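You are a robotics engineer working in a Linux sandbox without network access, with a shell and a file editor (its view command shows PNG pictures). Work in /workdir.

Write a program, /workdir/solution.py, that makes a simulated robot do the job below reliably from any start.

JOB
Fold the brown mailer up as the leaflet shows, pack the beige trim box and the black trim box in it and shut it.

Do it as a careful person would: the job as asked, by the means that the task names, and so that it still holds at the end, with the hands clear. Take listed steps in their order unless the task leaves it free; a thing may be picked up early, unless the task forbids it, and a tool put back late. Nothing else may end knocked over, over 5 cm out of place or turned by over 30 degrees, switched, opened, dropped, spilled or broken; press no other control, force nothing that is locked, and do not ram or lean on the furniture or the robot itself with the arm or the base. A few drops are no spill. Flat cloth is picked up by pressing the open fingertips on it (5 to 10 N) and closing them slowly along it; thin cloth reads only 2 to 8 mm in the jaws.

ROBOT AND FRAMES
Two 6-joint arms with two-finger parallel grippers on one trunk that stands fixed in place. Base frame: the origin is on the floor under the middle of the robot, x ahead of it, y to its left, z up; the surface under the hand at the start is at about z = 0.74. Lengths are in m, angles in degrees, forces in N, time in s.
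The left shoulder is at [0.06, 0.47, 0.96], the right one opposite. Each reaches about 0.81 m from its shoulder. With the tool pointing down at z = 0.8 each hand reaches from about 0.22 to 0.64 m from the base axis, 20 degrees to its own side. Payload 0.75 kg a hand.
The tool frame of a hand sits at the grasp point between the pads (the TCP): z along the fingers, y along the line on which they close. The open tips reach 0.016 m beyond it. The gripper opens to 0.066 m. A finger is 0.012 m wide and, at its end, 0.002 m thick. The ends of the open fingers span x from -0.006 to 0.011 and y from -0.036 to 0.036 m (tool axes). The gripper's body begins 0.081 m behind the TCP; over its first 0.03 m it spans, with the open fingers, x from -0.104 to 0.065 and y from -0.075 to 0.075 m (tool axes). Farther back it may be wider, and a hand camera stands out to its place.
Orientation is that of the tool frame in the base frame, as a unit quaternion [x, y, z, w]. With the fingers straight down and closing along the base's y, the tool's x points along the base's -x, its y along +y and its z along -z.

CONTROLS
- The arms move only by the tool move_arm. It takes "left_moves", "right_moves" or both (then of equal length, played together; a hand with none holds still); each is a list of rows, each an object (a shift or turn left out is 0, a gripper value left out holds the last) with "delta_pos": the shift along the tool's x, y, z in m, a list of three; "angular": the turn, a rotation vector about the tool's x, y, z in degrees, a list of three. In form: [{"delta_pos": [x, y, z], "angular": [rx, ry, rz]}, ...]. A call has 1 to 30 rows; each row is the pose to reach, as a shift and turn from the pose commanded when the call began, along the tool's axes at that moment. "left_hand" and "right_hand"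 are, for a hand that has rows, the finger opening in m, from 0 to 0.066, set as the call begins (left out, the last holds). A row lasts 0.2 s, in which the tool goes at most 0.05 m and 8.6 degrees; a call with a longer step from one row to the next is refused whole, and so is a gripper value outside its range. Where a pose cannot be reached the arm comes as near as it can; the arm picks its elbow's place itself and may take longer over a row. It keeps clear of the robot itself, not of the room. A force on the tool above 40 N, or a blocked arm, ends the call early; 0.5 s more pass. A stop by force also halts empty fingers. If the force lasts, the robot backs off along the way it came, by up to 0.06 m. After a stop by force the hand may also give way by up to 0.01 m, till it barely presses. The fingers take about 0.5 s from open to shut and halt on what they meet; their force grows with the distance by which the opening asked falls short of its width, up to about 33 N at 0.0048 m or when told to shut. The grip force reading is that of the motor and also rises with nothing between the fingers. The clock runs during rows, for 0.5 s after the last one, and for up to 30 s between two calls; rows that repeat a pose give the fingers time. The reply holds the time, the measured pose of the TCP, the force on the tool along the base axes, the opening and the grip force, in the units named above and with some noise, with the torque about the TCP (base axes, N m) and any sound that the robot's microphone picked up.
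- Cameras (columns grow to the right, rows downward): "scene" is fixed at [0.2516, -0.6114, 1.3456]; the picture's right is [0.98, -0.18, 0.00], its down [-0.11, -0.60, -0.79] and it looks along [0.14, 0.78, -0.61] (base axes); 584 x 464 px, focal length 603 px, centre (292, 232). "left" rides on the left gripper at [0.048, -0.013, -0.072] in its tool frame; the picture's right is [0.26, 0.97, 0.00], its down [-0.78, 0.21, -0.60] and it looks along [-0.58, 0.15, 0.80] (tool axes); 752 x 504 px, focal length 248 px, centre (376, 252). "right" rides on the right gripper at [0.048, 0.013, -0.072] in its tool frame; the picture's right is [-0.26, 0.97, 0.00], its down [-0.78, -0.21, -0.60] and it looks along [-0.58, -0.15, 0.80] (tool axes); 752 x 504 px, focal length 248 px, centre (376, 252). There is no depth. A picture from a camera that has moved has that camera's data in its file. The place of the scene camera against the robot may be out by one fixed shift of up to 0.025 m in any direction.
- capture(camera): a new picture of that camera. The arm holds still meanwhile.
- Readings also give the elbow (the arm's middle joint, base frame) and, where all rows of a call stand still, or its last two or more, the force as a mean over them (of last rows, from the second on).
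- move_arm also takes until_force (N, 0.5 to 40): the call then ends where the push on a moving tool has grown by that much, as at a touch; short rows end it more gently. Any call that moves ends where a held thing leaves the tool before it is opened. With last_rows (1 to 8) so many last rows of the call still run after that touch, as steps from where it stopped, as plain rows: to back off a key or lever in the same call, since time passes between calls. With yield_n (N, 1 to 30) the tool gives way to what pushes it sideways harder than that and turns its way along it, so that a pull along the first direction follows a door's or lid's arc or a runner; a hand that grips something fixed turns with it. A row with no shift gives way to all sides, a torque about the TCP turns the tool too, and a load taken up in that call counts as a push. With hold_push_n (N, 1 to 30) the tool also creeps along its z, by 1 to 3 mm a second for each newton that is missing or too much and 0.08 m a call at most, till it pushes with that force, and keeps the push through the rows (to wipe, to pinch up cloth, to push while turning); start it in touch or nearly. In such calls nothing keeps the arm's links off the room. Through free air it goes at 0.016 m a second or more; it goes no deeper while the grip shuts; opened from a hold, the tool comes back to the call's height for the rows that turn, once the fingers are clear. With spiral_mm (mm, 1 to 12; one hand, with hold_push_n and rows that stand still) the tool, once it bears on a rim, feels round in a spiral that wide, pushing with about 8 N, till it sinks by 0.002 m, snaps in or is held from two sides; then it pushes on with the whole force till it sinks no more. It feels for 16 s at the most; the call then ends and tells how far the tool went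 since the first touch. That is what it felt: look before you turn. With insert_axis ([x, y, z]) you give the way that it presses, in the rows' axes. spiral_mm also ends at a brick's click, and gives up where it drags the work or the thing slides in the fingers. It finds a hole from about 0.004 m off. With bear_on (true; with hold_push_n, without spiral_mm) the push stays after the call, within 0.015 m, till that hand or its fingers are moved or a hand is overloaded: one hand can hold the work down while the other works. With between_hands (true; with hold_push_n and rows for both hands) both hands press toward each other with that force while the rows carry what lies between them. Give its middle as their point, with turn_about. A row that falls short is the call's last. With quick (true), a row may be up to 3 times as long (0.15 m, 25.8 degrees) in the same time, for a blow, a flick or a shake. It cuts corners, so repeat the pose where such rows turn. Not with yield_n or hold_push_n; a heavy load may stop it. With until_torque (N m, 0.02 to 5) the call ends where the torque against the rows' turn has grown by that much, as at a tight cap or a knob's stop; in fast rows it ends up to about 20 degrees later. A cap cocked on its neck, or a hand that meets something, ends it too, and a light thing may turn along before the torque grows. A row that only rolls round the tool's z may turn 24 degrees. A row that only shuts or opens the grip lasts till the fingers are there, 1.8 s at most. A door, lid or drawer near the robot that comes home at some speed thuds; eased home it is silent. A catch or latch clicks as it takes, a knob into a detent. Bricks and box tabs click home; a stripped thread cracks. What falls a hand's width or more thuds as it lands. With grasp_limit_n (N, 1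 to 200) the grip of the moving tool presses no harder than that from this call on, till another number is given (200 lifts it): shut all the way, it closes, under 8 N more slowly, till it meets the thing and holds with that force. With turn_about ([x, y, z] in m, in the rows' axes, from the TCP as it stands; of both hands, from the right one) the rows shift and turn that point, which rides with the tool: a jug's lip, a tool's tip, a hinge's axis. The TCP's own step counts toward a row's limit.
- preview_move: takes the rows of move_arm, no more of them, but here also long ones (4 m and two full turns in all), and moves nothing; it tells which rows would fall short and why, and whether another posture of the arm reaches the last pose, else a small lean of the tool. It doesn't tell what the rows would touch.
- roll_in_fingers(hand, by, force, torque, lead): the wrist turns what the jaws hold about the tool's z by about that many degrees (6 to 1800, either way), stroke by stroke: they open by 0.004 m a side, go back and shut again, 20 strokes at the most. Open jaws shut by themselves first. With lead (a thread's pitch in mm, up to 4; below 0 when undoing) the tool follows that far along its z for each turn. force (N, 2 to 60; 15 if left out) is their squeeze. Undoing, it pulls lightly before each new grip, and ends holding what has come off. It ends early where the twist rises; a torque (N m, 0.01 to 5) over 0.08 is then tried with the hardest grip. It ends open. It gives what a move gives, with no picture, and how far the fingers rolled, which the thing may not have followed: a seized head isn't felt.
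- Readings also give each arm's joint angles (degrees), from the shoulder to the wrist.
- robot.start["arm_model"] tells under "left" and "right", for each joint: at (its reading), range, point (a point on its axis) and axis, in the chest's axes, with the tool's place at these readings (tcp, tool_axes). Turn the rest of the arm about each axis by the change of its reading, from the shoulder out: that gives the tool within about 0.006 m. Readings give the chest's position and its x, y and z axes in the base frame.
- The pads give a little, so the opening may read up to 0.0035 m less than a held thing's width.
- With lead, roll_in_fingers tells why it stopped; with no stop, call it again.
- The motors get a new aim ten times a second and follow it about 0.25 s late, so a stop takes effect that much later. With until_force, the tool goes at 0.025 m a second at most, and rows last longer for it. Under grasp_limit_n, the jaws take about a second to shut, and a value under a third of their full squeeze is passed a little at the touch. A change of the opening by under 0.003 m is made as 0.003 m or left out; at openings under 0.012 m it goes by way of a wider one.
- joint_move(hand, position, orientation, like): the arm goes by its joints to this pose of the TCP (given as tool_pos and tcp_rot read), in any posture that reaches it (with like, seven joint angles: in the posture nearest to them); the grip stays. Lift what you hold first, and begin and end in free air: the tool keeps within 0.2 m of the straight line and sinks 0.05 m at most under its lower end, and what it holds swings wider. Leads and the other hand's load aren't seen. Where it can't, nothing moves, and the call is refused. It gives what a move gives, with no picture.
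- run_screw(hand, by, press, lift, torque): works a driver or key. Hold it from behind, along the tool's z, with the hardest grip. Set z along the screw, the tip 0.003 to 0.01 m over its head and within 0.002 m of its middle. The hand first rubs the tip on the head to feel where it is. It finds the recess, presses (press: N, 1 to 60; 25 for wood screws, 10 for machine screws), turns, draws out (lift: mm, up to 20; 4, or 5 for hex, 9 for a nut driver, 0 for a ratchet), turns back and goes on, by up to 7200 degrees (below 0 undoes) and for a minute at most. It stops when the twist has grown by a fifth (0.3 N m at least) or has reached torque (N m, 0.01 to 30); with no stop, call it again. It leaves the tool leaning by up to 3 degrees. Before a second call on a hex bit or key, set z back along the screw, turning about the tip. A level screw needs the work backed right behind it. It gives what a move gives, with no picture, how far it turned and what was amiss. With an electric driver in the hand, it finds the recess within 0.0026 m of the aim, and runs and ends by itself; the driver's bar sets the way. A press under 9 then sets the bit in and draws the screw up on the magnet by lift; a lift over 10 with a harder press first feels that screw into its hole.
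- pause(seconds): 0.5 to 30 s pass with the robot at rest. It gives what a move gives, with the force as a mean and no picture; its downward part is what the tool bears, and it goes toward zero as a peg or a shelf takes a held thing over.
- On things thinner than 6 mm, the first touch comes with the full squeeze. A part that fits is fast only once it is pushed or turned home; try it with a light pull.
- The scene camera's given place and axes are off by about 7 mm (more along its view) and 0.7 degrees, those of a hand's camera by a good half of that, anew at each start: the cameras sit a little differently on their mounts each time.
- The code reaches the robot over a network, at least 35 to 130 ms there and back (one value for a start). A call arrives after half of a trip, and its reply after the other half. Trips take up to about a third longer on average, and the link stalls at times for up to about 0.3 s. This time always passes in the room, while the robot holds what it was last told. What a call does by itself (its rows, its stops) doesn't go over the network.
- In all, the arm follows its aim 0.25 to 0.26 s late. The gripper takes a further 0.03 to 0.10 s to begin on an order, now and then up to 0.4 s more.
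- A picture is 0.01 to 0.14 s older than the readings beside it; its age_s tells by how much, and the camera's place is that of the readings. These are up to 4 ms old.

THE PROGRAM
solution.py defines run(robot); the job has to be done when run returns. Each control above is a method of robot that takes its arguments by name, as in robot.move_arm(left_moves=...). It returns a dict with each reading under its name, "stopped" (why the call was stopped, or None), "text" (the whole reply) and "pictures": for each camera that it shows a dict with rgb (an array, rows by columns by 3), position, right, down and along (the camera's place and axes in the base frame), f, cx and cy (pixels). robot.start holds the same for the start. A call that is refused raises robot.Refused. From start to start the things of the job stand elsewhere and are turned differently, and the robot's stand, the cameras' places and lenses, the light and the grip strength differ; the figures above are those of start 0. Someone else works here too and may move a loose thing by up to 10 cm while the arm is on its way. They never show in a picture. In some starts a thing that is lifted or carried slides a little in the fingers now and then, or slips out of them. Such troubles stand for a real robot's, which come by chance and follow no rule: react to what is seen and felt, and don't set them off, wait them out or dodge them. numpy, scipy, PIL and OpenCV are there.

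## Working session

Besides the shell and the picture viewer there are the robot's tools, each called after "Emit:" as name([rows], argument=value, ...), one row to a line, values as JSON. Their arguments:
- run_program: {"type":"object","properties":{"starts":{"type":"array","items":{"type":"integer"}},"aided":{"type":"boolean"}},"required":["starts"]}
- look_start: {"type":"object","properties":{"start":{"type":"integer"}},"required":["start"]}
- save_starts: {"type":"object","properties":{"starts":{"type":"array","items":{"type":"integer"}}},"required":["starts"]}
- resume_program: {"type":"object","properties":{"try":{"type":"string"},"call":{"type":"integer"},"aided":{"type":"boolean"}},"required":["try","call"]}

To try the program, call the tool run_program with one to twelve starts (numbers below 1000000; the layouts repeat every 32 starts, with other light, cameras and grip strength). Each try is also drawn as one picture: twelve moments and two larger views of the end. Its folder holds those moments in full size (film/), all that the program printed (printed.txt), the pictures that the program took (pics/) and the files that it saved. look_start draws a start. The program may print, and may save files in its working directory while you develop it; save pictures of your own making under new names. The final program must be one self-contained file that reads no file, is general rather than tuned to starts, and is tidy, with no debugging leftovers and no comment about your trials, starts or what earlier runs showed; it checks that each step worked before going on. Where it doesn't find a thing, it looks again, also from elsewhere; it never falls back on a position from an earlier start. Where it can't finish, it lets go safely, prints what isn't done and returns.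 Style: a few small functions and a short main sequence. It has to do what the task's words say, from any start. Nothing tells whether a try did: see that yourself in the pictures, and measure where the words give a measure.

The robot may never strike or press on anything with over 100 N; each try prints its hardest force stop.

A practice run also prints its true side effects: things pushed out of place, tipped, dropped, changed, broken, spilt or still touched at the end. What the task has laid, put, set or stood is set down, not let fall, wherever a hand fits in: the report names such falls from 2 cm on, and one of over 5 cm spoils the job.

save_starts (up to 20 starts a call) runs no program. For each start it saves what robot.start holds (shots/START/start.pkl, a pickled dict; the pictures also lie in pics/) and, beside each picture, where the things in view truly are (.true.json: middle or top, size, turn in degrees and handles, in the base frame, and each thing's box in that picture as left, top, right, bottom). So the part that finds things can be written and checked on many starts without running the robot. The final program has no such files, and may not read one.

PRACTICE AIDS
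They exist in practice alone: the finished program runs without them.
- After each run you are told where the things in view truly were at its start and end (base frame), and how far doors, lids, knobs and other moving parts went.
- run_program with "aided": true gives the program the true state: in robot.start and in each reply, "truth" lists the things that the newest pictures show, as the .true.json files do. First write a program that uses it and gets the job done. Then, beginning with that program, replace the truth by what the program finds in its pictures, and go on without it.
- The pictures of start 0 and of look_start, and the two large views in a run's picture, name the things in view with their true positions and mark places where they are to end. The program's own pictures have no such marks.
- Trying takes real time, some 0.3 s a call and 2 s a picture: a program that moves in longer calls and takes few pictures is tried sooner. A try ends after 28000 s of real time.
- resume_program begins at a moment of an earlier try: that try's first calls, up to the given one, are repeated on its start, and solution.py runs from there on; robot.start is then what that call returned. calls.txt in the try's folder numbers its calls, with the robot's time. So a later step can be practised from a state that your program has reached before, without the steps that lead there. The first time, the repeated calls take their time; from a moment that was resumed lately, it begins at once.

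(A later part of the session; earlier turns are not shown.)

```bash
cd /workdir; ls; ls dev; wc -l dev/*.py; cat mk.sh rs.sh o.sh; ls runs 2>/dev/null | tail -5
```

```text
cal006.pkl
dev
ev.py
geo.py
lay.py
mk.sh
mont.py
o.sh
pics
plan.py
rect.py
rs.sh
runs
shots
solution.py
start0
t1.py
t10.py
t11.py
t12.py
t2.py
t3.py
t4.py
t5.py
t6.py
t7.py
t8.py
t9.py
_state.py
base.py
clear.py
e1.py
e10.py
e11.py
e12.py
e13.py
e14.py
e2.py
e3.py
e4.py
e5.py
e6.py
e7.py
e8.py
e9.py
kin0.py
model.py
prim.py
r.py
seq.py
trk0.py
    1 dev/_state.py
  109 dev/base.py
   48 dev/clear.py
   24 dev/e1.py
   19 dev/e10.py
   10 dev/e11.py
    9 dev/e12.py
   16 dev/e13.py
   15 dev/e14.py
   30 dev/e2.py
   17 dev/e3.py
   30 dev/e4.py
   20 dev/e5.py
   11 dev/e6.py
   17 dev/e7.py
   30 dev/e8.py
   11 dev/e9.py
   20 dev/kin0.py
   23 dev/model.py
   38 dev/prim.py
    4 dev/r.py
  214 dev/seq.py
   59 dev/trk0.py
  775 total
#!/bin/bash
cd /workdir; cat dev/kin0.py dev/model.py dev/clear.py dev/base.py "$@" > solution.py
#!/bin/bash
# rs.sh RUN CALL scripts
cd /workdir; r=$1; n=$2; shift 2
python3 -c "
import pickle,glob
print('STATE='+repr(pickle.load(open(glob.glob('runs/$r*/states.pkl')[0],'rb'))[$n]))" > dev/_state.py
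./mk.sh dev/_state.py dev/prim.py "$@"
#!/bin/bash
d=$(ls -d /workdir/runs/* | tail -1); grep -v -E "^#[0-9]+ (via|park) . [^|]* W[-0-9.]+ (g[0-9.]+ )? \| *$" $d/out.txt | grep -v -E "^#[0-9]+ pause [0-9.]+ $" | sed -E 's/ [lr]\.f[+-]\/[a-zA-Z]+:-?[0-9]//g' | cut -c1-200 | tail -${1:-200}; tail -5 $d/printed.txt
071_start18
072_start18
073_start18
074_start18
075_start18
```

```bash
cd /workdir; cat dev/base.py dev/prim.py
```

```text
import numpy as np, pickle, cv2
np.set_printoptions(suppress=True,precision=2,linewidth=200)
H=('left','right')
_f=open('out.txt','w')
def log(*a): print(*a,file=_f,flush=True)
def fmt(v,n=0): return '('+' '.join(f'{x:.{n}f}' for x in v)+')'
def pose(r,h): return np.array(r[h+'_tool_pos'])*1000, Rot.from_quat(r[h+'_tcp_rot']).as_matrix()
def tool(z,y):
    z=np.array(z,float);z/=np.linalg.norm(z);y=np.array(y,float);y=y-z*(y@z);y/=np.linalg.norm(y)
    return np.c_[np.cross(y,z),y,z]
def cs(a): return np.cos(np.radians(a)),np.sin(np.radians(a))
def rv(R): return Rot.from_matrix(R).as_rotvec(degrees=True)
def vr(v): return Rot.from_rotvec(v,degrees=True).as_matrix()
TIP=np.array([2.5,0,16])
BAND=np.array([.08,.52,.38,.15,.2,.3]); KP=np.array([80,230,235,50,70,28.])
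OFF={'left':np.array([1.87,0.27,0.16,-3.36,-1.91,1.22]),'right':np.array([-2.45,0.58,-1.35,4.23,3.96,-1.21])}
SHORT={'front wall':'front','back wall':'back','lid':'lid','tuck flap':'tuck'}
for n,s_ in (('left','L'),('right','R')):
    for k,v in {'front ear':'fear','back ear':'bear','outer wall':'outer','wall top':'top','inner wall':'inner','lid wing':'wing'}.items(): SHORT[n+' '+k]=v+s_
Z3=np.zeros(3)
def bend(h,q,pt,F):
    _,_,o,ax=fk(h,q,True); return np.degrees(np.cross(ax,pt-o)@F/1000/KP)
class A:
    def __init__(s,robot):
        s.robot=robot; s.r=robot.start; s.log=[]
        s.cmd={h:pose(s.r,h) for h in H}; s.off={h:TIP for h in H}
        s.aim={h:s.true(h) for h in H}; s.dir={h:np.zeros(6) for h in H}; s.q={h:jq(s.r,h) for h in H}; s.F={h:Z3 for h in H}; s.b={h:np.zeros(6) for h in H}
        s.T={}; s.A={}; s.shown={}; s.upd(s.r); s.bias={h:np.zeros(6) for h in H}; s.n=0; s.states={}
        if 'STATE' in globals(): s.__dict__.update(pickle.loads(STATE))
    def keep(s):
        s.states[s.n]=pickle.dumps({k:getattr(s,k) for k in 'cmd off aim dir q F b T A bias n'.split()}); pickle.dump(s.states,open('states.pkl','wb'))
    def true(s,h): return fk(h,jq(s.r,h)+OFF[h])
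    def upd(s,r):
        for t in r.get('truth',[]):
            s.T[t['name']]=t
            if t['name']=='trim box': s.boxes=[b for b in r['truth'] if b['name']=='trim box']
            if 'now' in t: s.A[SHORT[t['name'][13:]]]=t['now']
    def ang(s,full=False):
        m=s.T['brown mailer']; now=dict(s.A,M='%d,%d,%d/%d'%(*np.round(np.array(m['centre'])*1000),m['yaw'])+(' t%d'%m['tilt'] if m['tilt'] else ''))
        o=[f'{k}={v if k=="M" else round(v)}' for k,v in now.items() if (v!=s.shown.get(k) if k=='M' else abs(v-(0 if full else s.shown.get(k,0)))>0.9)]
        s.shown.update({k:v for k,v in now.items() if any(x.startswith(k+'=') for x in o)}); return ' '.join(o)
    def near(s,lim=4):
        c=clearance({h:handpts(h,*s.true(h),s.r[h+'_opening']*1000,jq(s.r,h)+OFF[h]) for h in H},s.c(),s.Rm(),s.A,lim)
        return ' '.join(f'{k}:{v:.0f}' for k,v in c.items() if not(k[2]=='f' and s.F['left' if k[0]=='l' else 'right'][2]<-9))
    def cap(s,c,tag=''):
        r=s.robot.capture(camera=c); s.upd(r); s.n+=1; s.log.append(dict(tag=tag,cam=c,pic=r['pictures'][c],r={k:v for k,v in s.r.items() if k!='pictures'},truth=r.get('truth')))
        log(f'#{s.n} cap',c,tag,s.ang()); s.keep(); return r['pictures'][c]
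    def save(s): pickle.dump(s.log,open('log.pkl','wb'))
    def pause(s,t):
        s.r=s.robot.pause(seconds=t); s.n+=1; s.upd(s.r); log(f'#{s.n} pause',t,*[l for l in s.r['text'].split('\n') if not any(l.startswith(p) for p in ('t:','left_','right_','chest','left joints','right joints','stops so'))],s.ang()); s.keep()
    def path(s,paths,step=30,astep=6,hands={},tag='',free=False,quiet=False,**kw):
        if free:
            paths={h:v+v[-1:] for h,v in paths.items()}
            for h in paths: s.q[h]=jq(s.r,h)
        n=len(next(iter(paths.values()))); rows={h:[] for h in paths}
        prev={h:(s.ctip(h),s.aim[h][1],s.F[h]) for h in paths}
        for i in range(n):
            tg={h:(np.array(paths[h][i][0],float),paths[h][i][1],np.array(paths[h][i][2],float) if len(paths[h][i])>2 else Z3) for h in paths}
            k=int(max(max(1,np.ceil(np.linalg.norm(tg[h][0]-prev[h][0])/step-1e-6),np.ceil(np.linalg.norm(rv(prev[h][1].T@tg[h][1]))/astep-1e-6),np.ceil(np.linalg.norm(tg[h][2]-prev[h][2])/3.5-1e-6)) for h in paths))
            for h in paths:
                v=rv(prev[h][1].T@tg[h][1])
                for j in range(1,k+1):
                    R=prev[h][1]@vr(v*j/k); pt=prev[h][0]+(tg[h][0]-prev[h][0])*j/k; p=pt-R@s.off[h]; F=prev[h][2]+(tg[h][2]-prev[h][2])*j/k
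                    qs=[ik(h,p,R,f) for f in (0,1)]
                    if qs[0] is None: log('UNREACH',h,p); s.save(); raise SystemExit
                    q=min(qs,key=lambda q:abs(q-OFF[h]-s.q[h]).sum())-OFF[h]; b=bend(h,q+OFF[h],pt,F)
                    s.dir[h]=np.clip(s.dir[h]+(q-s.q[h]+(b-s.b[h]))/0.15,-1,1); s.q[h]=q; s.b[h]=b
                    rows[h].append((fk(h,q-s.bias[h]+BAND*s.dir[h]+b),(p,R),F))
            prev=tg
        N=len(next(iter(rows.values())))
        for i in range(0,N,30):
            a={}
            for h in paths:
                p0,R0=s.cmd[h]
                a[h+'_moves']=[dict(delta_pos=list(R0.T@(p-p0)/1000),angular=list(rv(R0.T@R))) for (p,R),_,_ in rows[h][i:i+30]]
                if h in hands: a[h+'_hand']=hands[h]/1000
            s.r=s.robot.move_arm(**a,**kw); s.upd(s.r); s.n+=1
            extra=[l for l in s.r['text'].split('\n') if not any(l.startswith(p) for p in ('t:','left_','right_','chest','left joints','right joints','stops so'))]
            for h in paths:
                s.cmd[h],s.aim[h],s.F[h]=rows[h][i:i+30][-1]
                if not quiet or extra: log(f'#{s.n}',tag,h[0],fmt(s.loc(s.tip(h))),'e'+fmt(s.Rm().T@(s.tip(h)-s.ctip(h))),'F'+fmt(s.Rm().T@s.r[h+'_wrist_force']),'W%.1f'%s.waist(h),*(['g%.1f'%(s.r[h+'_opening']*1000)] if h in hands or 1<s.r[h+'_opening']*1000<65.5 else []),*(['q'+fmt(s.q[h][3:])] if abs(s.q[h][4])<15 or abs(s.q[h][5])>155 else []),*extra,s.ang(),'|',s.near(2) if h==list(paths)[-1] else '')
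                if 'short' in s.r['text']: log(s.q[h]); s.save(); raise SystemExit
            if s.r['stopped']:
                for h in H: s.cmd[h]=pose(s.r,h); s.aim[h]=s.true(h); s.q[h]=jq(s.r,h); s.F[h]=Z3; s.b[h]=np.zeros(6)
            s.keep()
            if s.r['stopped']: break
        if free and not s.r['stopped']:
            for h in paths: s.bias[h]+=0.7*np.clip(jq(s.r,h)-s.q[h],-1,1)
        s.keep(); return s.r
    def go(s,h,p,R=None,hand=None,F=Z3,**kw):
        return s.path({h:[(p,s.aim[h][1] if R is None else R,F)]},hands={} if hand is None else {h:hand},**kw)
    def to(s,h,p,R=None,hand=None,tol=1.5,**kw):
        s.go(h,p,R,hand,free=True,quiet=True,**kw)
        for i in range(2):
            if np.linalg.norm(s.tip(h)-p)<tol: break
            s.go(h,p,free=True,quiet=True)
    def waist(s,h):
        q=ik(h,*s.cmd[h])[0]; p=s.tip(h)-[60,470 if h=='left' else -470,0]
        return 80*np.radians(q-jq(s.r,h)[0])/np.hypot(*p[:2])*1000
    def tip(s,h):
        q,Q=s.true(h); return q+Q@s.off[h]
    def point(s,h,o): s.off[h]=np.array(o,float)
    def ctip(s,h):
        q,Q=s.aim[h]; return q+Q@s.off[h]
    def Rm(s): return rz(np.radians(s.T['brown mailer']['yaw']))
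    def c(s): return np.r_[np.array(s.T['brown mailer']['centre'][:2])*1000,740]
    def loc(s,p): return np.round(s.Rm().T@(p-s.c()),1)
    def P(s,u,v,w): return s.c()+s.Rm()@[u,v,w]
    def D(s,u,v,w): return s.Rm()@[u,v,w]
def pinch_up(a,h,edge,e,sg,press=15,grip=7,top=35,lean=0,gap=5,astep=8,dwell=0):
    """edge (u,v), outward direction e; sg: sign of the tool's y at the outer finger"""
    P,D=a.P,a.D; e3=D(*e,0); ax=np.cross(e3,[0,0,1]); c,s=cs(lean)
    R0=tool(-s*ax-[0,0,c],sg*e3); R0=vr(-ax*2.3)@R0
    a.point(h,[2.5,-sg*17,16]); at=P(*edge,0)+e3*(gap-50)
    a.to(h,at+[0,0,30],R0,66); a.to(h,at+[0,0,10]); a.go(h,at,step=3,quiet=True)
    a.go(h,at+[0,0,2],F=[0,0,-press],quiet=True)
    a.path({h:[(a.ctip(h),R0,[0,0,-press])]*3},hands={h:0},grasp_limit_n=grip,tag=f'shut {press} {grip} {top} {gap} {astep}')
    g=a.r[h+'_opening']*1000; a.point(h,[2.5,-sg*g/2,16]); b=a.ctip(h)
    a.go(h,b,vr(ax*top)@R0,F=[0,0,-press],tag=f'up',astep=astep,quick=astep>8)
    if dwell: a.pause(dwell)
    a.go(h,b+[0,0,2],hand=a.r[h+'_opening']*1000+4,quiet=True); a.go(h,b+[0,0,40],R0,quiet=True)
def press(a,h,u,v,N,R=None,hand=None,hi=60):
    P=a.P
    a.go(h,P(u,v,hi),R,hand,quiet=True);a.to(h,P(u,v,12)); a.go(h,P(u,v,1),step=3,quiet=True); a.go(h,P(u,v,3),F=[0,0,-N],tag='press')
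def lean(a,az,t,y):
    """wrist lies towards azimuth az (mailer frame, from +u), t degrees off vertical; y hint in the mailer frame"""
    (c,s),(ct,st)=cs(az),cs(t); return tool(-a.D(c*st,s*st,ct),a.D(*y))
def lift(a,h,d=40,hand=None):
    a.go(h,a.tip(h)+[0,0,3],quiet=True); a.go(h,a.tip(h)+[0,0,d],hand=hand,quiet=True)
def via(a,h,*poses,hand=None,free=True,tag='via',**kw):
    q=ik(h,*a.aim[h]); out=[]
    for p,R in poses:
        q2=ik(h,p-R@a.off[h],R)
        if q2 is None: log('UNREACH',p); raise SystemExit
        for t in np.linspace(0,1,int(abs(q2-q).max()/4)+2)[1:]:
            x,X=fk(h,q+(q2-q)*t); out.append((x+X@a.off[h],X))
        q=q2
    a.path({h:out},hands={} if hand is None else {h:hand},free=free,tag=tag,step=45,astep=8,**kw)
def drag(a,x,y,yaw,N=5):
    P,D=a.P,a.D; at={'left':(-130,0),'right':(150,0)}; R={'left':lean(a,200,15,(0,1,0)),'right':lean(a,-20,22,(0,-1,0))}
    for h in H: a.point(h,[2.5,0,16]); via(a,h,(P(*at[h],50),R[h]),hand=0)
    a.path({h:[(P(*at[h],12),R[h])] for h in H},free=True,quiet=True); a.path({h:[(P(*at[h],2),R[h])] for h in H},step=3,quiet=True)
    a.path({h:[(P(*at[h],2),R[h],[0,0,-N])] for h in H},tag='press')
    c0=a.c(); y0=a.T['brown mailer']['yaw']; p0={h:a.ctip(h) for h in H}; d=np.array([x,y,740])-c0
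    def to(h,t): return c0+d*t+vr([0,0,(yaw-y0)*t])@(p0[h]-c0)
    a.path({h:[(to(h,t),R[h],(to(h,t)-to(h,t-.1))/np.linalg.norm(to(h,t)-to(h,t-.1))*N*.5+[0,0,-N]) for t in np.linspace(.25,1,4)] for h in H},tag='drag',step=40)
    a.path({h:[(a.tip(h)+[0,0,40],R[h])] for h in H},tag='up')
```

```bash
cd /workdir; cat dev/seq.py dev/r.py
```

```text
def orient(a,az,t,roll):
    c,s=cs(az); return lean(a,az,t,(s,-c,0))@rz(np.radians(roll))
def jaws(a,s,t,p=0): return vr(a.D(p,0,0))@lean(a,90-90*s,t,(-1,0,0))
def on(a,ang,n,u,v,w):
    R,t=frames({**a.A,**ang})[n]; return a.P(*(R@[u,v,w]+t))
def hold(a,h,u,v,R,N=22,hand=0,hi=100):
    a.point(h,TIP); via(a,h,(a.P(u,v,hi),R),hand=hand,free=False); press(a,h,u,v,N,hi=25)
def park(a,h):
    s=-1 if h=='left' else 1; a.point(h,TIP)
    a.go(h,a.tip(h)+[0,0,3],quiet=True); p=a.tip(h); p[2]=max(p[2],830); a.go(h,p,quiet=True)
    via(a,h,(a.P(s*190,-20,130),lean(a,90-90*s,8,(-1,0,0))),free=False,tag='park')
def pinches(a):
    P=a.P
    for h,u,v,n,k in (('right',217.5,0,'innerR',(22,13,36)),('left',-217.5,0,'innerL',(22,13,40)),('left',-133.5,-80,'fearL',(16,8,38)),('left',-133.5,82,'bearL',(16,8,38))):
        s=np.sign(u); a.point(h,TIP); via(a,h,(P(u-s*28,v,60),jaws(a,s,0)),free=False)
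        pinch_up(a,h,(u,v),(s,0),-s,*k,astep=8,dwell=1); log('set',n,a.A[n])
        if h=='right': park(a,h)
def thrust(a,e,az):
    P,D=a.P,a.D
    a.point('left',[2.5,33,16]); via(a,'left',(P(-170,e*92,45),lean(a,az,60,(-1,0,0))),hand=66,free=False)
    hold(a,'right',*((10,-10,lean(a,-30,27,(0,-1,0))) if e>0 else (45,20,lean(a,0,27,(-1,0,0)))),25,hi=60)
    a.to('left',P(-142,e*92,10)); a.go('left',P(-110,e*95,5),step=8,quiet=True)
    a.path({'left':[(P(u,e*96,w),a.aim['left'][1],D(f,0,0)) for u,w,f in ((-95,3,0),(-87,3,2),(-80,4,4),(-74,7,4))]},step=3,tag='in')
def back1(a):
    P,D=a.P,a.D; thrust(a,1,180)
    def at(th,u,r,az=0,t=60,N=0,push=0): c,s=cs(th); return P(u,54.1+r*c+1.5*s,r*s+1.3-1.3*c),lean(a,180-az,t,(0,s,-c)),D(push,-s*N,c*N)
    a.path({'left':[at(th,-75,40,12*np.sin(np.radians(th))**3,N=3,push=2*(th<50)) for th in (20,30,45,60,75,90,98)]},step=4,tag='sweep')
    a.pause(1); a.path({'left':[at(t,-78,38,11) for t in (80,60,48)]+[at(45,-165,42,11)]},tag='back'); park(a,'right')
def front(a):
    P,D=a.P,a.D; thrust(a,-1,172)
    def at(th,u,t,az,N=0,push=0,r=44): c,s=cs(th); d=1.3+6*s; return P(u,-54.1-r*c-d*s,1.3+r*s-d*c),lean(a,az,t,(-1,0,0)),D(push,s*N,c*N)
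    a.path({'left':[at(*k,N=3,push=2*(k[0]<50)) for k in ((20,-74,60,172),(30,-73,60,174),(45,-72,58,178),(60,-72,55,180),(75,-72,52,180),(88,-72,50,180))]},step=4,tag='sweep')
    a.path({'left':[at(60,-72,50,180),at(30,-68,50,180),at(30,-20,50,180)]},tag='shift')
    for th in (60,90,105,120,135,148): a.path({'left':[at(th,-20,50,180,N=4)]},step=6,tag=str(th))
    a.pause(2)
    a.path({'left':[at(th,-20,50,180) for th in (130,110,90,65)]+[(P(-60,-85,90),lean(a,180,45,(-1,0,0)))]},tag='back')
    park(a,'right')
def tower(a,keys,wait):
    P=a.P; a.point('left',TIP)
    def at(th,u,r,d,t): c,s=cs(th); return P(u,54.1+r*c+d*s,r*s-d*c),orient(a,180,t,-90)
    th=a.A['back']
    via(a,'left',(P(-190,0,130),orient(a,180,50,-90)),at(th,-165,190,45,70),hand=0,free=False)
    a.path({'left':[at(th,-45,190,45,70)]+[at(*k) for k in keys]},tag='tower',step=15); a.pause(wait)
    a.path({'left':[at(*k) for k in keys[-2:0:-1]+((68,-45,190,20,65),(68,-170,190,20,65))]},tag='back')
def back2(a):
    hold(a,'right',146,0,lean(a,0,30,(0,1,0)),hi=60)
    tower(a,((65,-45,190,16,68),(90,-45,190,10,60),(115,-35,180,5,48),(135,-25,160,3,40),(145,-22,150,2,38)),2)
    park(a,'left'); park(a,'right')
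def ears(a,s,top=140):
    P,D=a.P,a.D; h,o=H[s>0],H[s<0]; az=90-90*s
    hold(a,o,-s*45,-12,lean(a,180-az,30,(0,s,0)),20); a.point(h,TIP)
    for e,n in ((1,'bear'),(-1,'fear')):
        n+='LR'[s>0]
        def at(ph,d,r=36,b=22,N=0):
            R=orient(a,az-s*8*(ph>120),50,s*90) if e>0 else orient(a,az,50,s*60)
            return on(a,{n:ph},n,s*(85+r),e*(54.1+b),-d),R,a.Rm()@frames({**a.A,n:ph})[n][0][:,2]*N
        via(a,h,(P(s*180,e*60,90),at(0,0)[1]),at(0,22,70,40)[:2],hand=0,free=False)
        a.path({h:[at(0,22,b=30)]+[at(k,4.5,N=2) for k in range(15,top+1,15)]},tag=n,step=8); a.pause(1)
        a.path({h:[at(k,5) for k in (110,90,60)]+[(P(s*165,e*30,75),at(0,0)[1])]},tag='out')
    park(a,h)
    if s<0: park(a,o)
def inside(a,o,N=20):
    s=1 if o=='right' else -1
    hold(a,o,s*28,0,orient(a,90-130*s,23,180),N,hi=110)
def ear_press(a,o,N=14,t=70):
    P,D=a.P,a.D; s=1 if o=='right' else -1; a.point(o,TIP); R=lean(a,90-90*s,t,(0,-s,0))
    a.go(o,a.tip(o)+[0,0,3],quiet=True); a.go(o,a.tip(o)+[0,0,100],quiet=True)
    via(a,o,(P(s*135,-15,120),orient(a,90-90*s,45,s*90)),(P(s*100,-5,105),R),hand=66,free=False)
    a.to(o,P(s*50,0,84)); a.go(o,P(s*50,0,67),step=4,F=[0,0,-N],tag='on')
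    for g in (52,38,24): a.go(o,a.ctip(o),F=[0,0,-N],hand=g,grasp_limit_n=12,tag='draw')
def fat(a,s,v,al,r,t,N=0,M=0): c,sn=cs(al); return a.P(s*(88+r*c+2*sn),v,r*sn),jaws(a,s,t),a.D(-s*(N*c+M*sn),0,M*c)
def flap(a,s,v=-8):
    P,D=a.P,a.D; h,o=H[s>0],H[s<0]
    a.point(h,TIP); via(a,h,(P(s*234,v,60),jaws(a,s,32)),hand=0,free=False,grasp_limit_n=200)
    a.to(h,P(s*232,v,5)); a.go(h,P(s*215,v,4),step=6,F=D(-s*1,0,0),tag='in')
    a.path({h:[fat(a,s,v,*k) for k in ((12,122,32,1.5),(25,117,36,1.5),(40,104,44),(55,80,52),(70,60,55,0,2),(87,52,55,0,2))]},step=8,tag='raise'); a.pause(1)
    a.path({h:[fat(a,s,v,65,54,55),fat(a,s,v,40,58,58)]},tag='ease')
def flap2(a,s,v=-5,grip=15):
    P,D=a.P,a.D; h,o=H[s>0],H[s<0]
    def roll(keys):
        for u,w,t,p,g,F in keys:
            a.point(h,[2.5,-s*g/2,16]); a.go(h,P(s*u,v,w),jaws(a,s,t,p),hand=g,F=D(0,0,-F),tag=f'roll {u} {w}')
            if a.tip(h)[2]-a.ctip(h)[2]>18: a.save(); raise SystemExit
    a.path({h:[fat(a,s,v,*k) for k in ((60,58,55),(80,56,55,0,1))]},step=8,tag='raise')
    roll(((104,54,55,0,22,0),(101,50,52,0,44,1),(95,47,32,4,44,4),(91,44,15,16,44,5),(91,38,3,24,44,5),(91,28,0,25,44,4),(91,27,0,25,32,3),(91,27,0,25,22,2)))
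    a.point(h,TIP); a.go(h,P(s*85,v,27),hand=0,grasp_limit_n=grip,tag='pinch'); a.pause(1); a.cap(h)
    a.go(h,a.ctip(h),hand=0,grasp_limit_n=33,tag='pinch'); a.pause(1)
def rock(a,o,e,N,gs,u=60,v=-2):
    P,D=a.P,a.D; s=1 if o=='right' else -1; Re=vr(D(-e*7,0,0))@lean(a,90-90*s,70,(0,-s,0)); w=64+6*abs(e)
    a.go(o,P(s*u,v,w+12),Re,hand=66,quiet=True); a.go(o,P(s*u,v,w+2),F=[0,0,-N],step=4,tag=f'on {e}')
    for g in gs: a.go(o,P(s*u,v,w),F=D(0,-e*2,-N),hand=g,tag=f'draw {e}')
def rolls(a,s,keys,v=-5):
    P,D=a.P,a.D; h=H[s>0]
    for u,w,t,p,g,F,I in keys:
        a.point(h,[2.5,-s*g/2,16]); a.go(h,P(s*u,v,w),jaws(a,s,t,p),hand=g,F=D(-s*I,0,-F),tag=f'roll {u} {w} {t} {g} {F}',step=6)
        if a.tip(h)[2]-a.ctip(h)[2]>18: a.save(); raise SystemExit
def stand(a):
    P,D=a.P,a.D; h='left'; a.point(h,TIP)
    def at(th,u,r,d,t): c,s=cs(th); return P(u,54.1+r*c+d*s,r*s-d*c),orient(a,180,t,-90)
    via(a,h,(P(-190,0,130),orient(a,180,50,-90)),at(55,-165,190,45,68),hand=0,free=False,grasp_limit_n=200)
    a.path({h:[at(55,-45,190,45,68),at(65,-45,190,16,68),at(92,-45,190,10,60)]},tag='tower',step=15)
    a.path({h:[at(70,-45,190,20,65),at(70,-170,190,20,65)]},tag='back')
    R=orient(a,210,45,-90)
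    via(a,h,(P(-190,0,130),orient(a,180,50,-90)),(P(-50,-105,80),R),free=False)
    a.path({h:[(P(-45,-95,45),R),(P(-45,-59,45),R,D(0,2,0))]},step=8,tag='front')
    a.path({h:[(P(-45,-85,50),R),(P(-100,-100,100),R)]},tag='off')
def flap_up(a,s,v=-5):
    P,D=a.P,a.D; h=H[s>0]
    a.point(h,TIP); via(a,h,(P(s*234,v,60),jaws(a,s,32)),hand=0,free=False,grasp_limit_n=200)
    a.to(h,P(s*232,v,5)); a.go(h,P(s*215,v,4),step=6,F=D(-s*1,0,0),tag='in')
    a.path({h:[fat(a,s,v,*k) for k in ((12,122,32,1.5),(25,117,36,1.5),(40,104,44),(55,80,52),(70,60,55,0,2),(80,56,58,0,2))]},step=8,tag='raise')
def flap_in(a,s,v=-5):
    P,D=a.P,a.D; h=H[s>0]
    rolls(a,s,((100,54,62,0,26,0,1),(97,52,64,0,52,0,1),(90,50,64,0,52,0,2),(90,36,64,0,52,1,3),(90,25,65,0,52,2,3),(90,36,67,0,40,3,3),(89,43,69,0,30,6,3),(89,41,70,0,30,16,4),(89,39,70,0,30,28,7),
      (89,45,57,2,22,24,3),(89,50,43,5,15,22,2),(89,51,28,12,15,20,1),(89,48,14,20,15,18,0),(89,44,3,25,12,16,0)),v)
    a.point(h,TIP); a.go(h,P(s*85,v,42),jaws(a,s,0,25),hand=0,grasp_limit_n=10,F=[0,0,-14],tag='pinch')
    a.go(h,P(s*85,v,22),F=[0,0,-14],tag='wipe',step=2); a.pause(.5)
    a.go(h,P(s*83,v,24),hand=15,tag='open'); a.go(h,P(s*83,v,52),tag='rise')
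    a.go(h,P(s*85,v,52),hand=0,grasp_limit_n=12,F=[0,0,-12],tag='pinch'); a.pause(1)
    a.go(h,P(s*85,v,55),hand=30,tag='open'); a.go(h,P(s*85,v,100),tag='rise')
def flap_lift(a,s,v=-5,top=85):
    P,D=a.P,a.D; h=H[s>0]
    a.point(h,[2.5,-s*15,16]); via(a,h,(P(s*234,v,60),jaws(a,s,35)),hand=30,free=False,grasp_limit_n=200)
    a.to(h,P(s*232,v,5)); a.path({h:[(P(s*213,v,4),jaws(a,s,35)),(P(s*197,v,24),jaws(a,s,38))]},step=6,tag='in')
    a.point(h,TIP)
    def at(al,ps,r=42): return P(s*(88.2+70*cs(al)[0]+r*cs(ps)[0]),v,1.3+70*cs(al)[1]+r*cs(ps)[1]),jaws(a,s,90-ps)
    a.go(h,*at(0,50),hand=0,grasp_limit_n=15,tag='grip'); a.pause(.5)
    a.path({h:[at(*k) for k in ((15,52),(30,56),(45,64),(60,74),(72,82))]},step=8,tag='lift'); a.pause(1)
    a.path({h:[at(*k) for k in ((60,74),(45,64))]},step=10,tag='ease')
    a.go(h,*at(42,62,75),hand=20,tag='off')
    via(a,h,(P(s*215,v,110),jaws(a,s,45)),free=False)
    a.path({h:[fat(a,s,v,*k) for k in ((22,95,50),(35,62,52),(55,58,55),(80,56,58,0,2))]},hands={h:0},step=10,tag='raise')
def unhold(a,o,s):
    a.point(o,TIP); a.go(o,a.tip(o)+[0,0,2],hand=24,quiet=True); a.go(o,a.tip(o)+[0,0,35],quiet=True)
def clamp(a,s,v=-22,t=20,N=20):
    P=a.P; o=H[s>0]; a.point(o,TIP); R=jaws(a,s,t,18)
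    via(a,o,(P(s*100,v,110),R),hand=30,free=False); a.to(o,P(s*85,v,72)); a.go(o,P(s*85,v,59),quiet=True)
    a.go(o,P(s*85,v,59),hand=0,grasp_limit_n=12,quiet=True); a.go(o,P(s*85,v,58),F=[0,0,-N],tag='clamp')
def wing(a,s,g=12,start=True):
    P,D=a.P,a.D; h=H[s>0]; n='wing'+'LR'[s>0]; R=orient(a,90-90*s,55,0)
    def at(ps,d=3,N=0):
        k=min(ps/90,1); return on(a,{n:ps,'lid':0},n,s*(77+44-6*k),117.1+44+18*k,-d),R,a.Rm()@frames({**a.A,n:ps})[n][0][:,2]*N
    a.point(h,[2.5,s*34,16])
    if start: via(a,h,(P(s*200,10,170),R),(P(s*175,75,160),R),at(0,d=22)[:2],hand=66,free=False,grasp_limit_n=200)
    a.to(h,at(0,d=16)[0])
    a.path({h:[at(k,N=2) for k in range(0,61,15)]},step=5,tag='sweep')
    a.path({h:[at(k,N=2) for k in range(75,136,15)]},step=8,tag='sweep')
    a.point(h,TIP); a.go(h,on(a,{},'lid',s*42,177,g/2),hand=g,tag='pinch'); a.pause(1)
    a.go(h,on(a,{},'lid',s*46,177,24),hand=60,tag='open'); a.go(h,on(a,{},'lid',s*120,215,30),tag='out',step=10); a.pause(2)
    via(a,h,(P(s*190,-10,170),lean(a,90-90*s,15,(-1,0,0))),free=False)
def flipped(a,p): return vr(a.D(p,0,0))@lean(a,0,0,(1,0,0))
def inside2(a,o,u,v=-3,N=20):
    P=a.P; s=1 if o=='right' else -1; a.point(o,TIP); R=flipped(a,15)
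    via(a,o,(P(s*170,-60,150),lean(a,90-90*s,10,(0,-s,0))),(P(s*150,-50,130),R),(P(u,v-22,100),R),hand=0,free=False,grasp_limit_n=200)
    a.to(o,P(u,v,14)); a.go(o,P(u,v,2),step=3,quiet=True); a.go(o,P(u,v,5),F=[0,0,-N],tag='press')
def outside(a,o):
    P=a.P; s=1 if o=='right' else -1; a.point(o,TIP); p=a.loc(a.tip(o))
    a.go(o,a.tip(o)+[0,0,3],quiet=True); a.go(o,P(p[0],p[1]-22,100),quiet=True); a.go(o,P(s*150,-50,130),quiet=True)
    via(a,o,(P(s*170,-60,150),lean(a,90-90*s,10,(0,-s,0))),(P(s*190,-20,140),lean(a,90-90*s,10,(-1,0,0))),free=False)
def slide(a,x,y,yaw=-90,s=1):
    P=a.P; h=H[s>0]; a.point(h,TIP); R=jaws(a,s,2,25)
    via(a,h,(P(s*150,-50,130),R),(P(s*85,-40,85),R),hand=24,free=False); a.to(h,P(s*85,-34,75)); a.go(h,P(s*85,-24,40),quiet=True)
    a.go(h,P(s*85,-24,40),hand=0,grasp_limit_n=15,tag='grip'); Q=vr([0,0,yaw-a.T['brown mailer']['yaw']])
    a.go(h,np.array([x,y,740])+Q@(P(s*85,-24,40)-a.c()),Q@R,tag='slide',step=15)
    a.go(h,a.ctip(h),hand=24,tag='open'); a.go(h,a.ctip(h)+[0,0,45]+a.D(0,-20,0),tag='up'); a.go(h,P(s*150,-50,130),quiet=True)
def pack(a,b,u):
    P=a.P; h='right'; a.point(h,TIP); c=np.r_[np.array(b['centre'][:2])*1000,745]
    def grasp(yaw): return vr([0,0,yaw-90-a.T['brown mailer']['yaw']])@flipped(a,13)
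    Rs=[grasp(b['yaw']+k) for k in (0,180)]
    R=min(Rs,key=lambda R:abs(ik(h,c-R@TIP,R)[5]+60))
    via(a,h,(c+[0,0,90],R),hand=66,free=False,grasp_limit_n=200); a.to(h,c+[0,0,30]); a.go(h,c,step=8,tag='down')
    a.go(h,c,hand=0,grasp_limit_n=8,tag='grip'); a.go(h,c+[0,0,110],tag='lift')
    R=flipped(a,13); via(a,h,(P(160,-40,125),R),(P(u,-22,100),R),tag='carry'); a.to(h,P(u,-6,60)); a.to(h,P(u,5,25)); a.go(h,P(u,6,7),step=4,tag='set')
    a.go(h,a.ctip(h),hand=47,tag='open'); a.path({h:[(P(u,2,40),R),(P(u,-22,100),R),(P(160,-40,125),R)]},tag='out')
def mast(a,o,N=8):
    P=a.P; s=1 if o=='right' else -1; a.point(o,TIP); R=orient(a,90-90*s,25,0); p=on(a,{},'tuck',s*28,262,1.3)
    via(a,o,(P(s*190,-20,220),lean(a,90-90*s,15,(-1,0,0))),(p+a.D(s*40,0,55),R),hand=50,free=False,grasp_limit_n=200); a.to(o,p+a.D(s*12,0,30)); a.go(o,p,quiet=True)
    a.go(o,p,hand=0,grasp_limit_n=20,tag='mast'); a.go(o,P(s*28,58,207),F=[0,0,-N],tag='mast')
def unmast(a,o):
    P=a.P; s=1 if o=='right' else -1
    a.go(o,P(s*28,54,209),quiet=True); a.go(o,a.ctip(o),hand=50,tag='unmast'); a.go(o,P(s*70,54,265),quiet=True)
    via(a,o,(P(s*190,-20,220),lean(a,90-90*s,15,(-1,0,0))),free=False)
def lidpt(a,lam,om,u,r=35,d=3):
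    (c,s),(c2,s2)=cs(lam),cs(om); return a.P(u,54.1-104.6*s-r*s2+d*c2,64.3+104.6*c+r*c2+d*s2)
def shut(a,s=1,u=20):
    P,D=a.P,a.D; o,h=H[s>0],H[s<0]; a.point(h,TIP); a.point(o,TIP)
    R=jaws(a,s,47); via(a,o,(P(s*115,-5,105),R),hand=0,free=False,grasp_limit_n=200); a.to(o,P(s*83,-5,76)); a.go(o,P(s*83,-5,68),step=3,quiet=True); a.go(o,P(s*83,-5,69),F=[0,0,-11],tag='hold')
    def at(lam,om,p,r=38,d=4,N=0): c,sn=cs(om); return lidpt(a,lam,om,s*u,r,d),jaws(a,-s,15-p*.9 if p else 15-lam/6,p),D(0,-c*N,-sn*N)
    via(a,h,(P(-s*100,40,270),jaws(a,-s,15,0)),(P(s*u,78,245),jaws(a,-s,15,0)),hand=0,free=False); a.to(h,at(0,0,0,d=24)[0])
    for k in (((0,0,0,38,12),(15,15,0,38,8),(30,30,0)),((45,45,0),(60,60,0)),((75,75,0),(88,90,14)),((87,110,16,38,4,3),(87,120,18,38,4,3)),((86,135,20,38,4,3),),((84,150,22,36,5,3),(80,158,22,35,6,3)),((70,161,22,35,6,3),),((60,161,22,35,6,3),),((48,158,22,35,6,2),(50,165,22,35,6,2)),((58,171,22,35,6,2),),((66,175,22,35,6,2),)):
        a.path({h:[at(*x) for x in k]},step=8,tag=str(k[-1][:2]))
    a.cap(h); R=jaws(a,-s,0,0)
    a.go(h,a.ctip(h)+D(0,-15,10),tag='off'); a.path({h:[(P(0,-65,135),jaws(a,-s,0,10)),(P(0,-30,130),R)]},tag='over')
    a.path({h:[(P(0,-32,95),R),(P(0,-40,70),R)]},step=5,tag='down'); a.go(h,P(0,-40,67),F=[0,0,-6],tag='press'); a.pause(1)
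    lift(a,h); lift(a,o); a.pause(5); a.cap(h); a.cap(o); a.cap('scene'); log(a.ang(True))
def side(a,s,lam,om,u=58,r=22,t=92):
    (c,sn),(c2,s2)=cs(lam),cs(om); d=np.array([0,-s2,c2]); tip=np.array([s*u,54.1-104.6*sn,64.3+104.6*c])+r*d
    ct,st=cs(t); z=-(np.array([s*st,0,0])+ct*d); x=d-z*(d@z); x/=np.linalg.norm(x)
    return a.P(*tip),a.Rm()@np.c_[x,np.cross(z,x),z]
def edge(a,s):
    P=a.P; h=H[s>0]; a.point(h,TIP); lam=a.A['back']+a.A['lid']-90; om=lam+a.A.get('tuck',0)
    via(a,h,(P(s*190,0,170),orient(a,90-90*s,40,180)),side(a,s,lam,om,160),hand=40,free=False,grasp_limit_n=200); a.to(h,side(a,s,lam,om,90)[0]); a.to(h,side(a,s,lam,om)[0])
    a.go(h,a.ctip(h),hand=0,grasp_limit_n=25,tag='edge')
def shut2(a):
    P,D=a.P,a.D; s=-1; o,h='right','left'; a.point(o,TIP)
    R=jaws(a,1,47); via(a,o,(P(115,-5,105),R),hand=0,free=False,grasp_limit_n=200); a.to(o,P(83,-5,76)); a.go(o,P(83,-5,68),step=3,quiet=True); a.go(o,P(83,-5,69),F=[0,0,-11],tag='hold')
    edge(a,s)
    for k in ((6,30),(10,70),(20,110),(35,145),(48,165),(56,172),(62,174),(67,175)): a.go(h,*side(a,s,*k),tag=str(k),step=8)
    a.cap(h)
    a.go(h,a.ctip(h)+D(0,-3,0),hand=8,tag='open'); a.go(h,a.ctip(h)+D(-40,0,0),tag='out',step=10); a.pause(2); a.cap(h); a.go(h,a.ctip(h)+D(-60,0,40),tag='out')
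    R=jaws(a,-1,20,0)
    via(a,h,(P(-150,-20,170),orient(a,180,50,0)),(P(-20,-30,140),R),hand=0,free=False)
    a.path({h:[(P(-20,-32,95),R),(P(-20,-38,70),R)]},step=5,tag='down'); a.go(h,P(-20,-38,67),F=[0,0,-6],tag='press'); a.pause(1)
    lift(a,h,60); lift(a,o); a.pause(5); a.cap(h); a.cap(o); a.cap('scene'); log(a.ang(True))
def run(robot):
    a=A(robot); P,D=a.P,a.D
    shut2(a)
    a.save()
```

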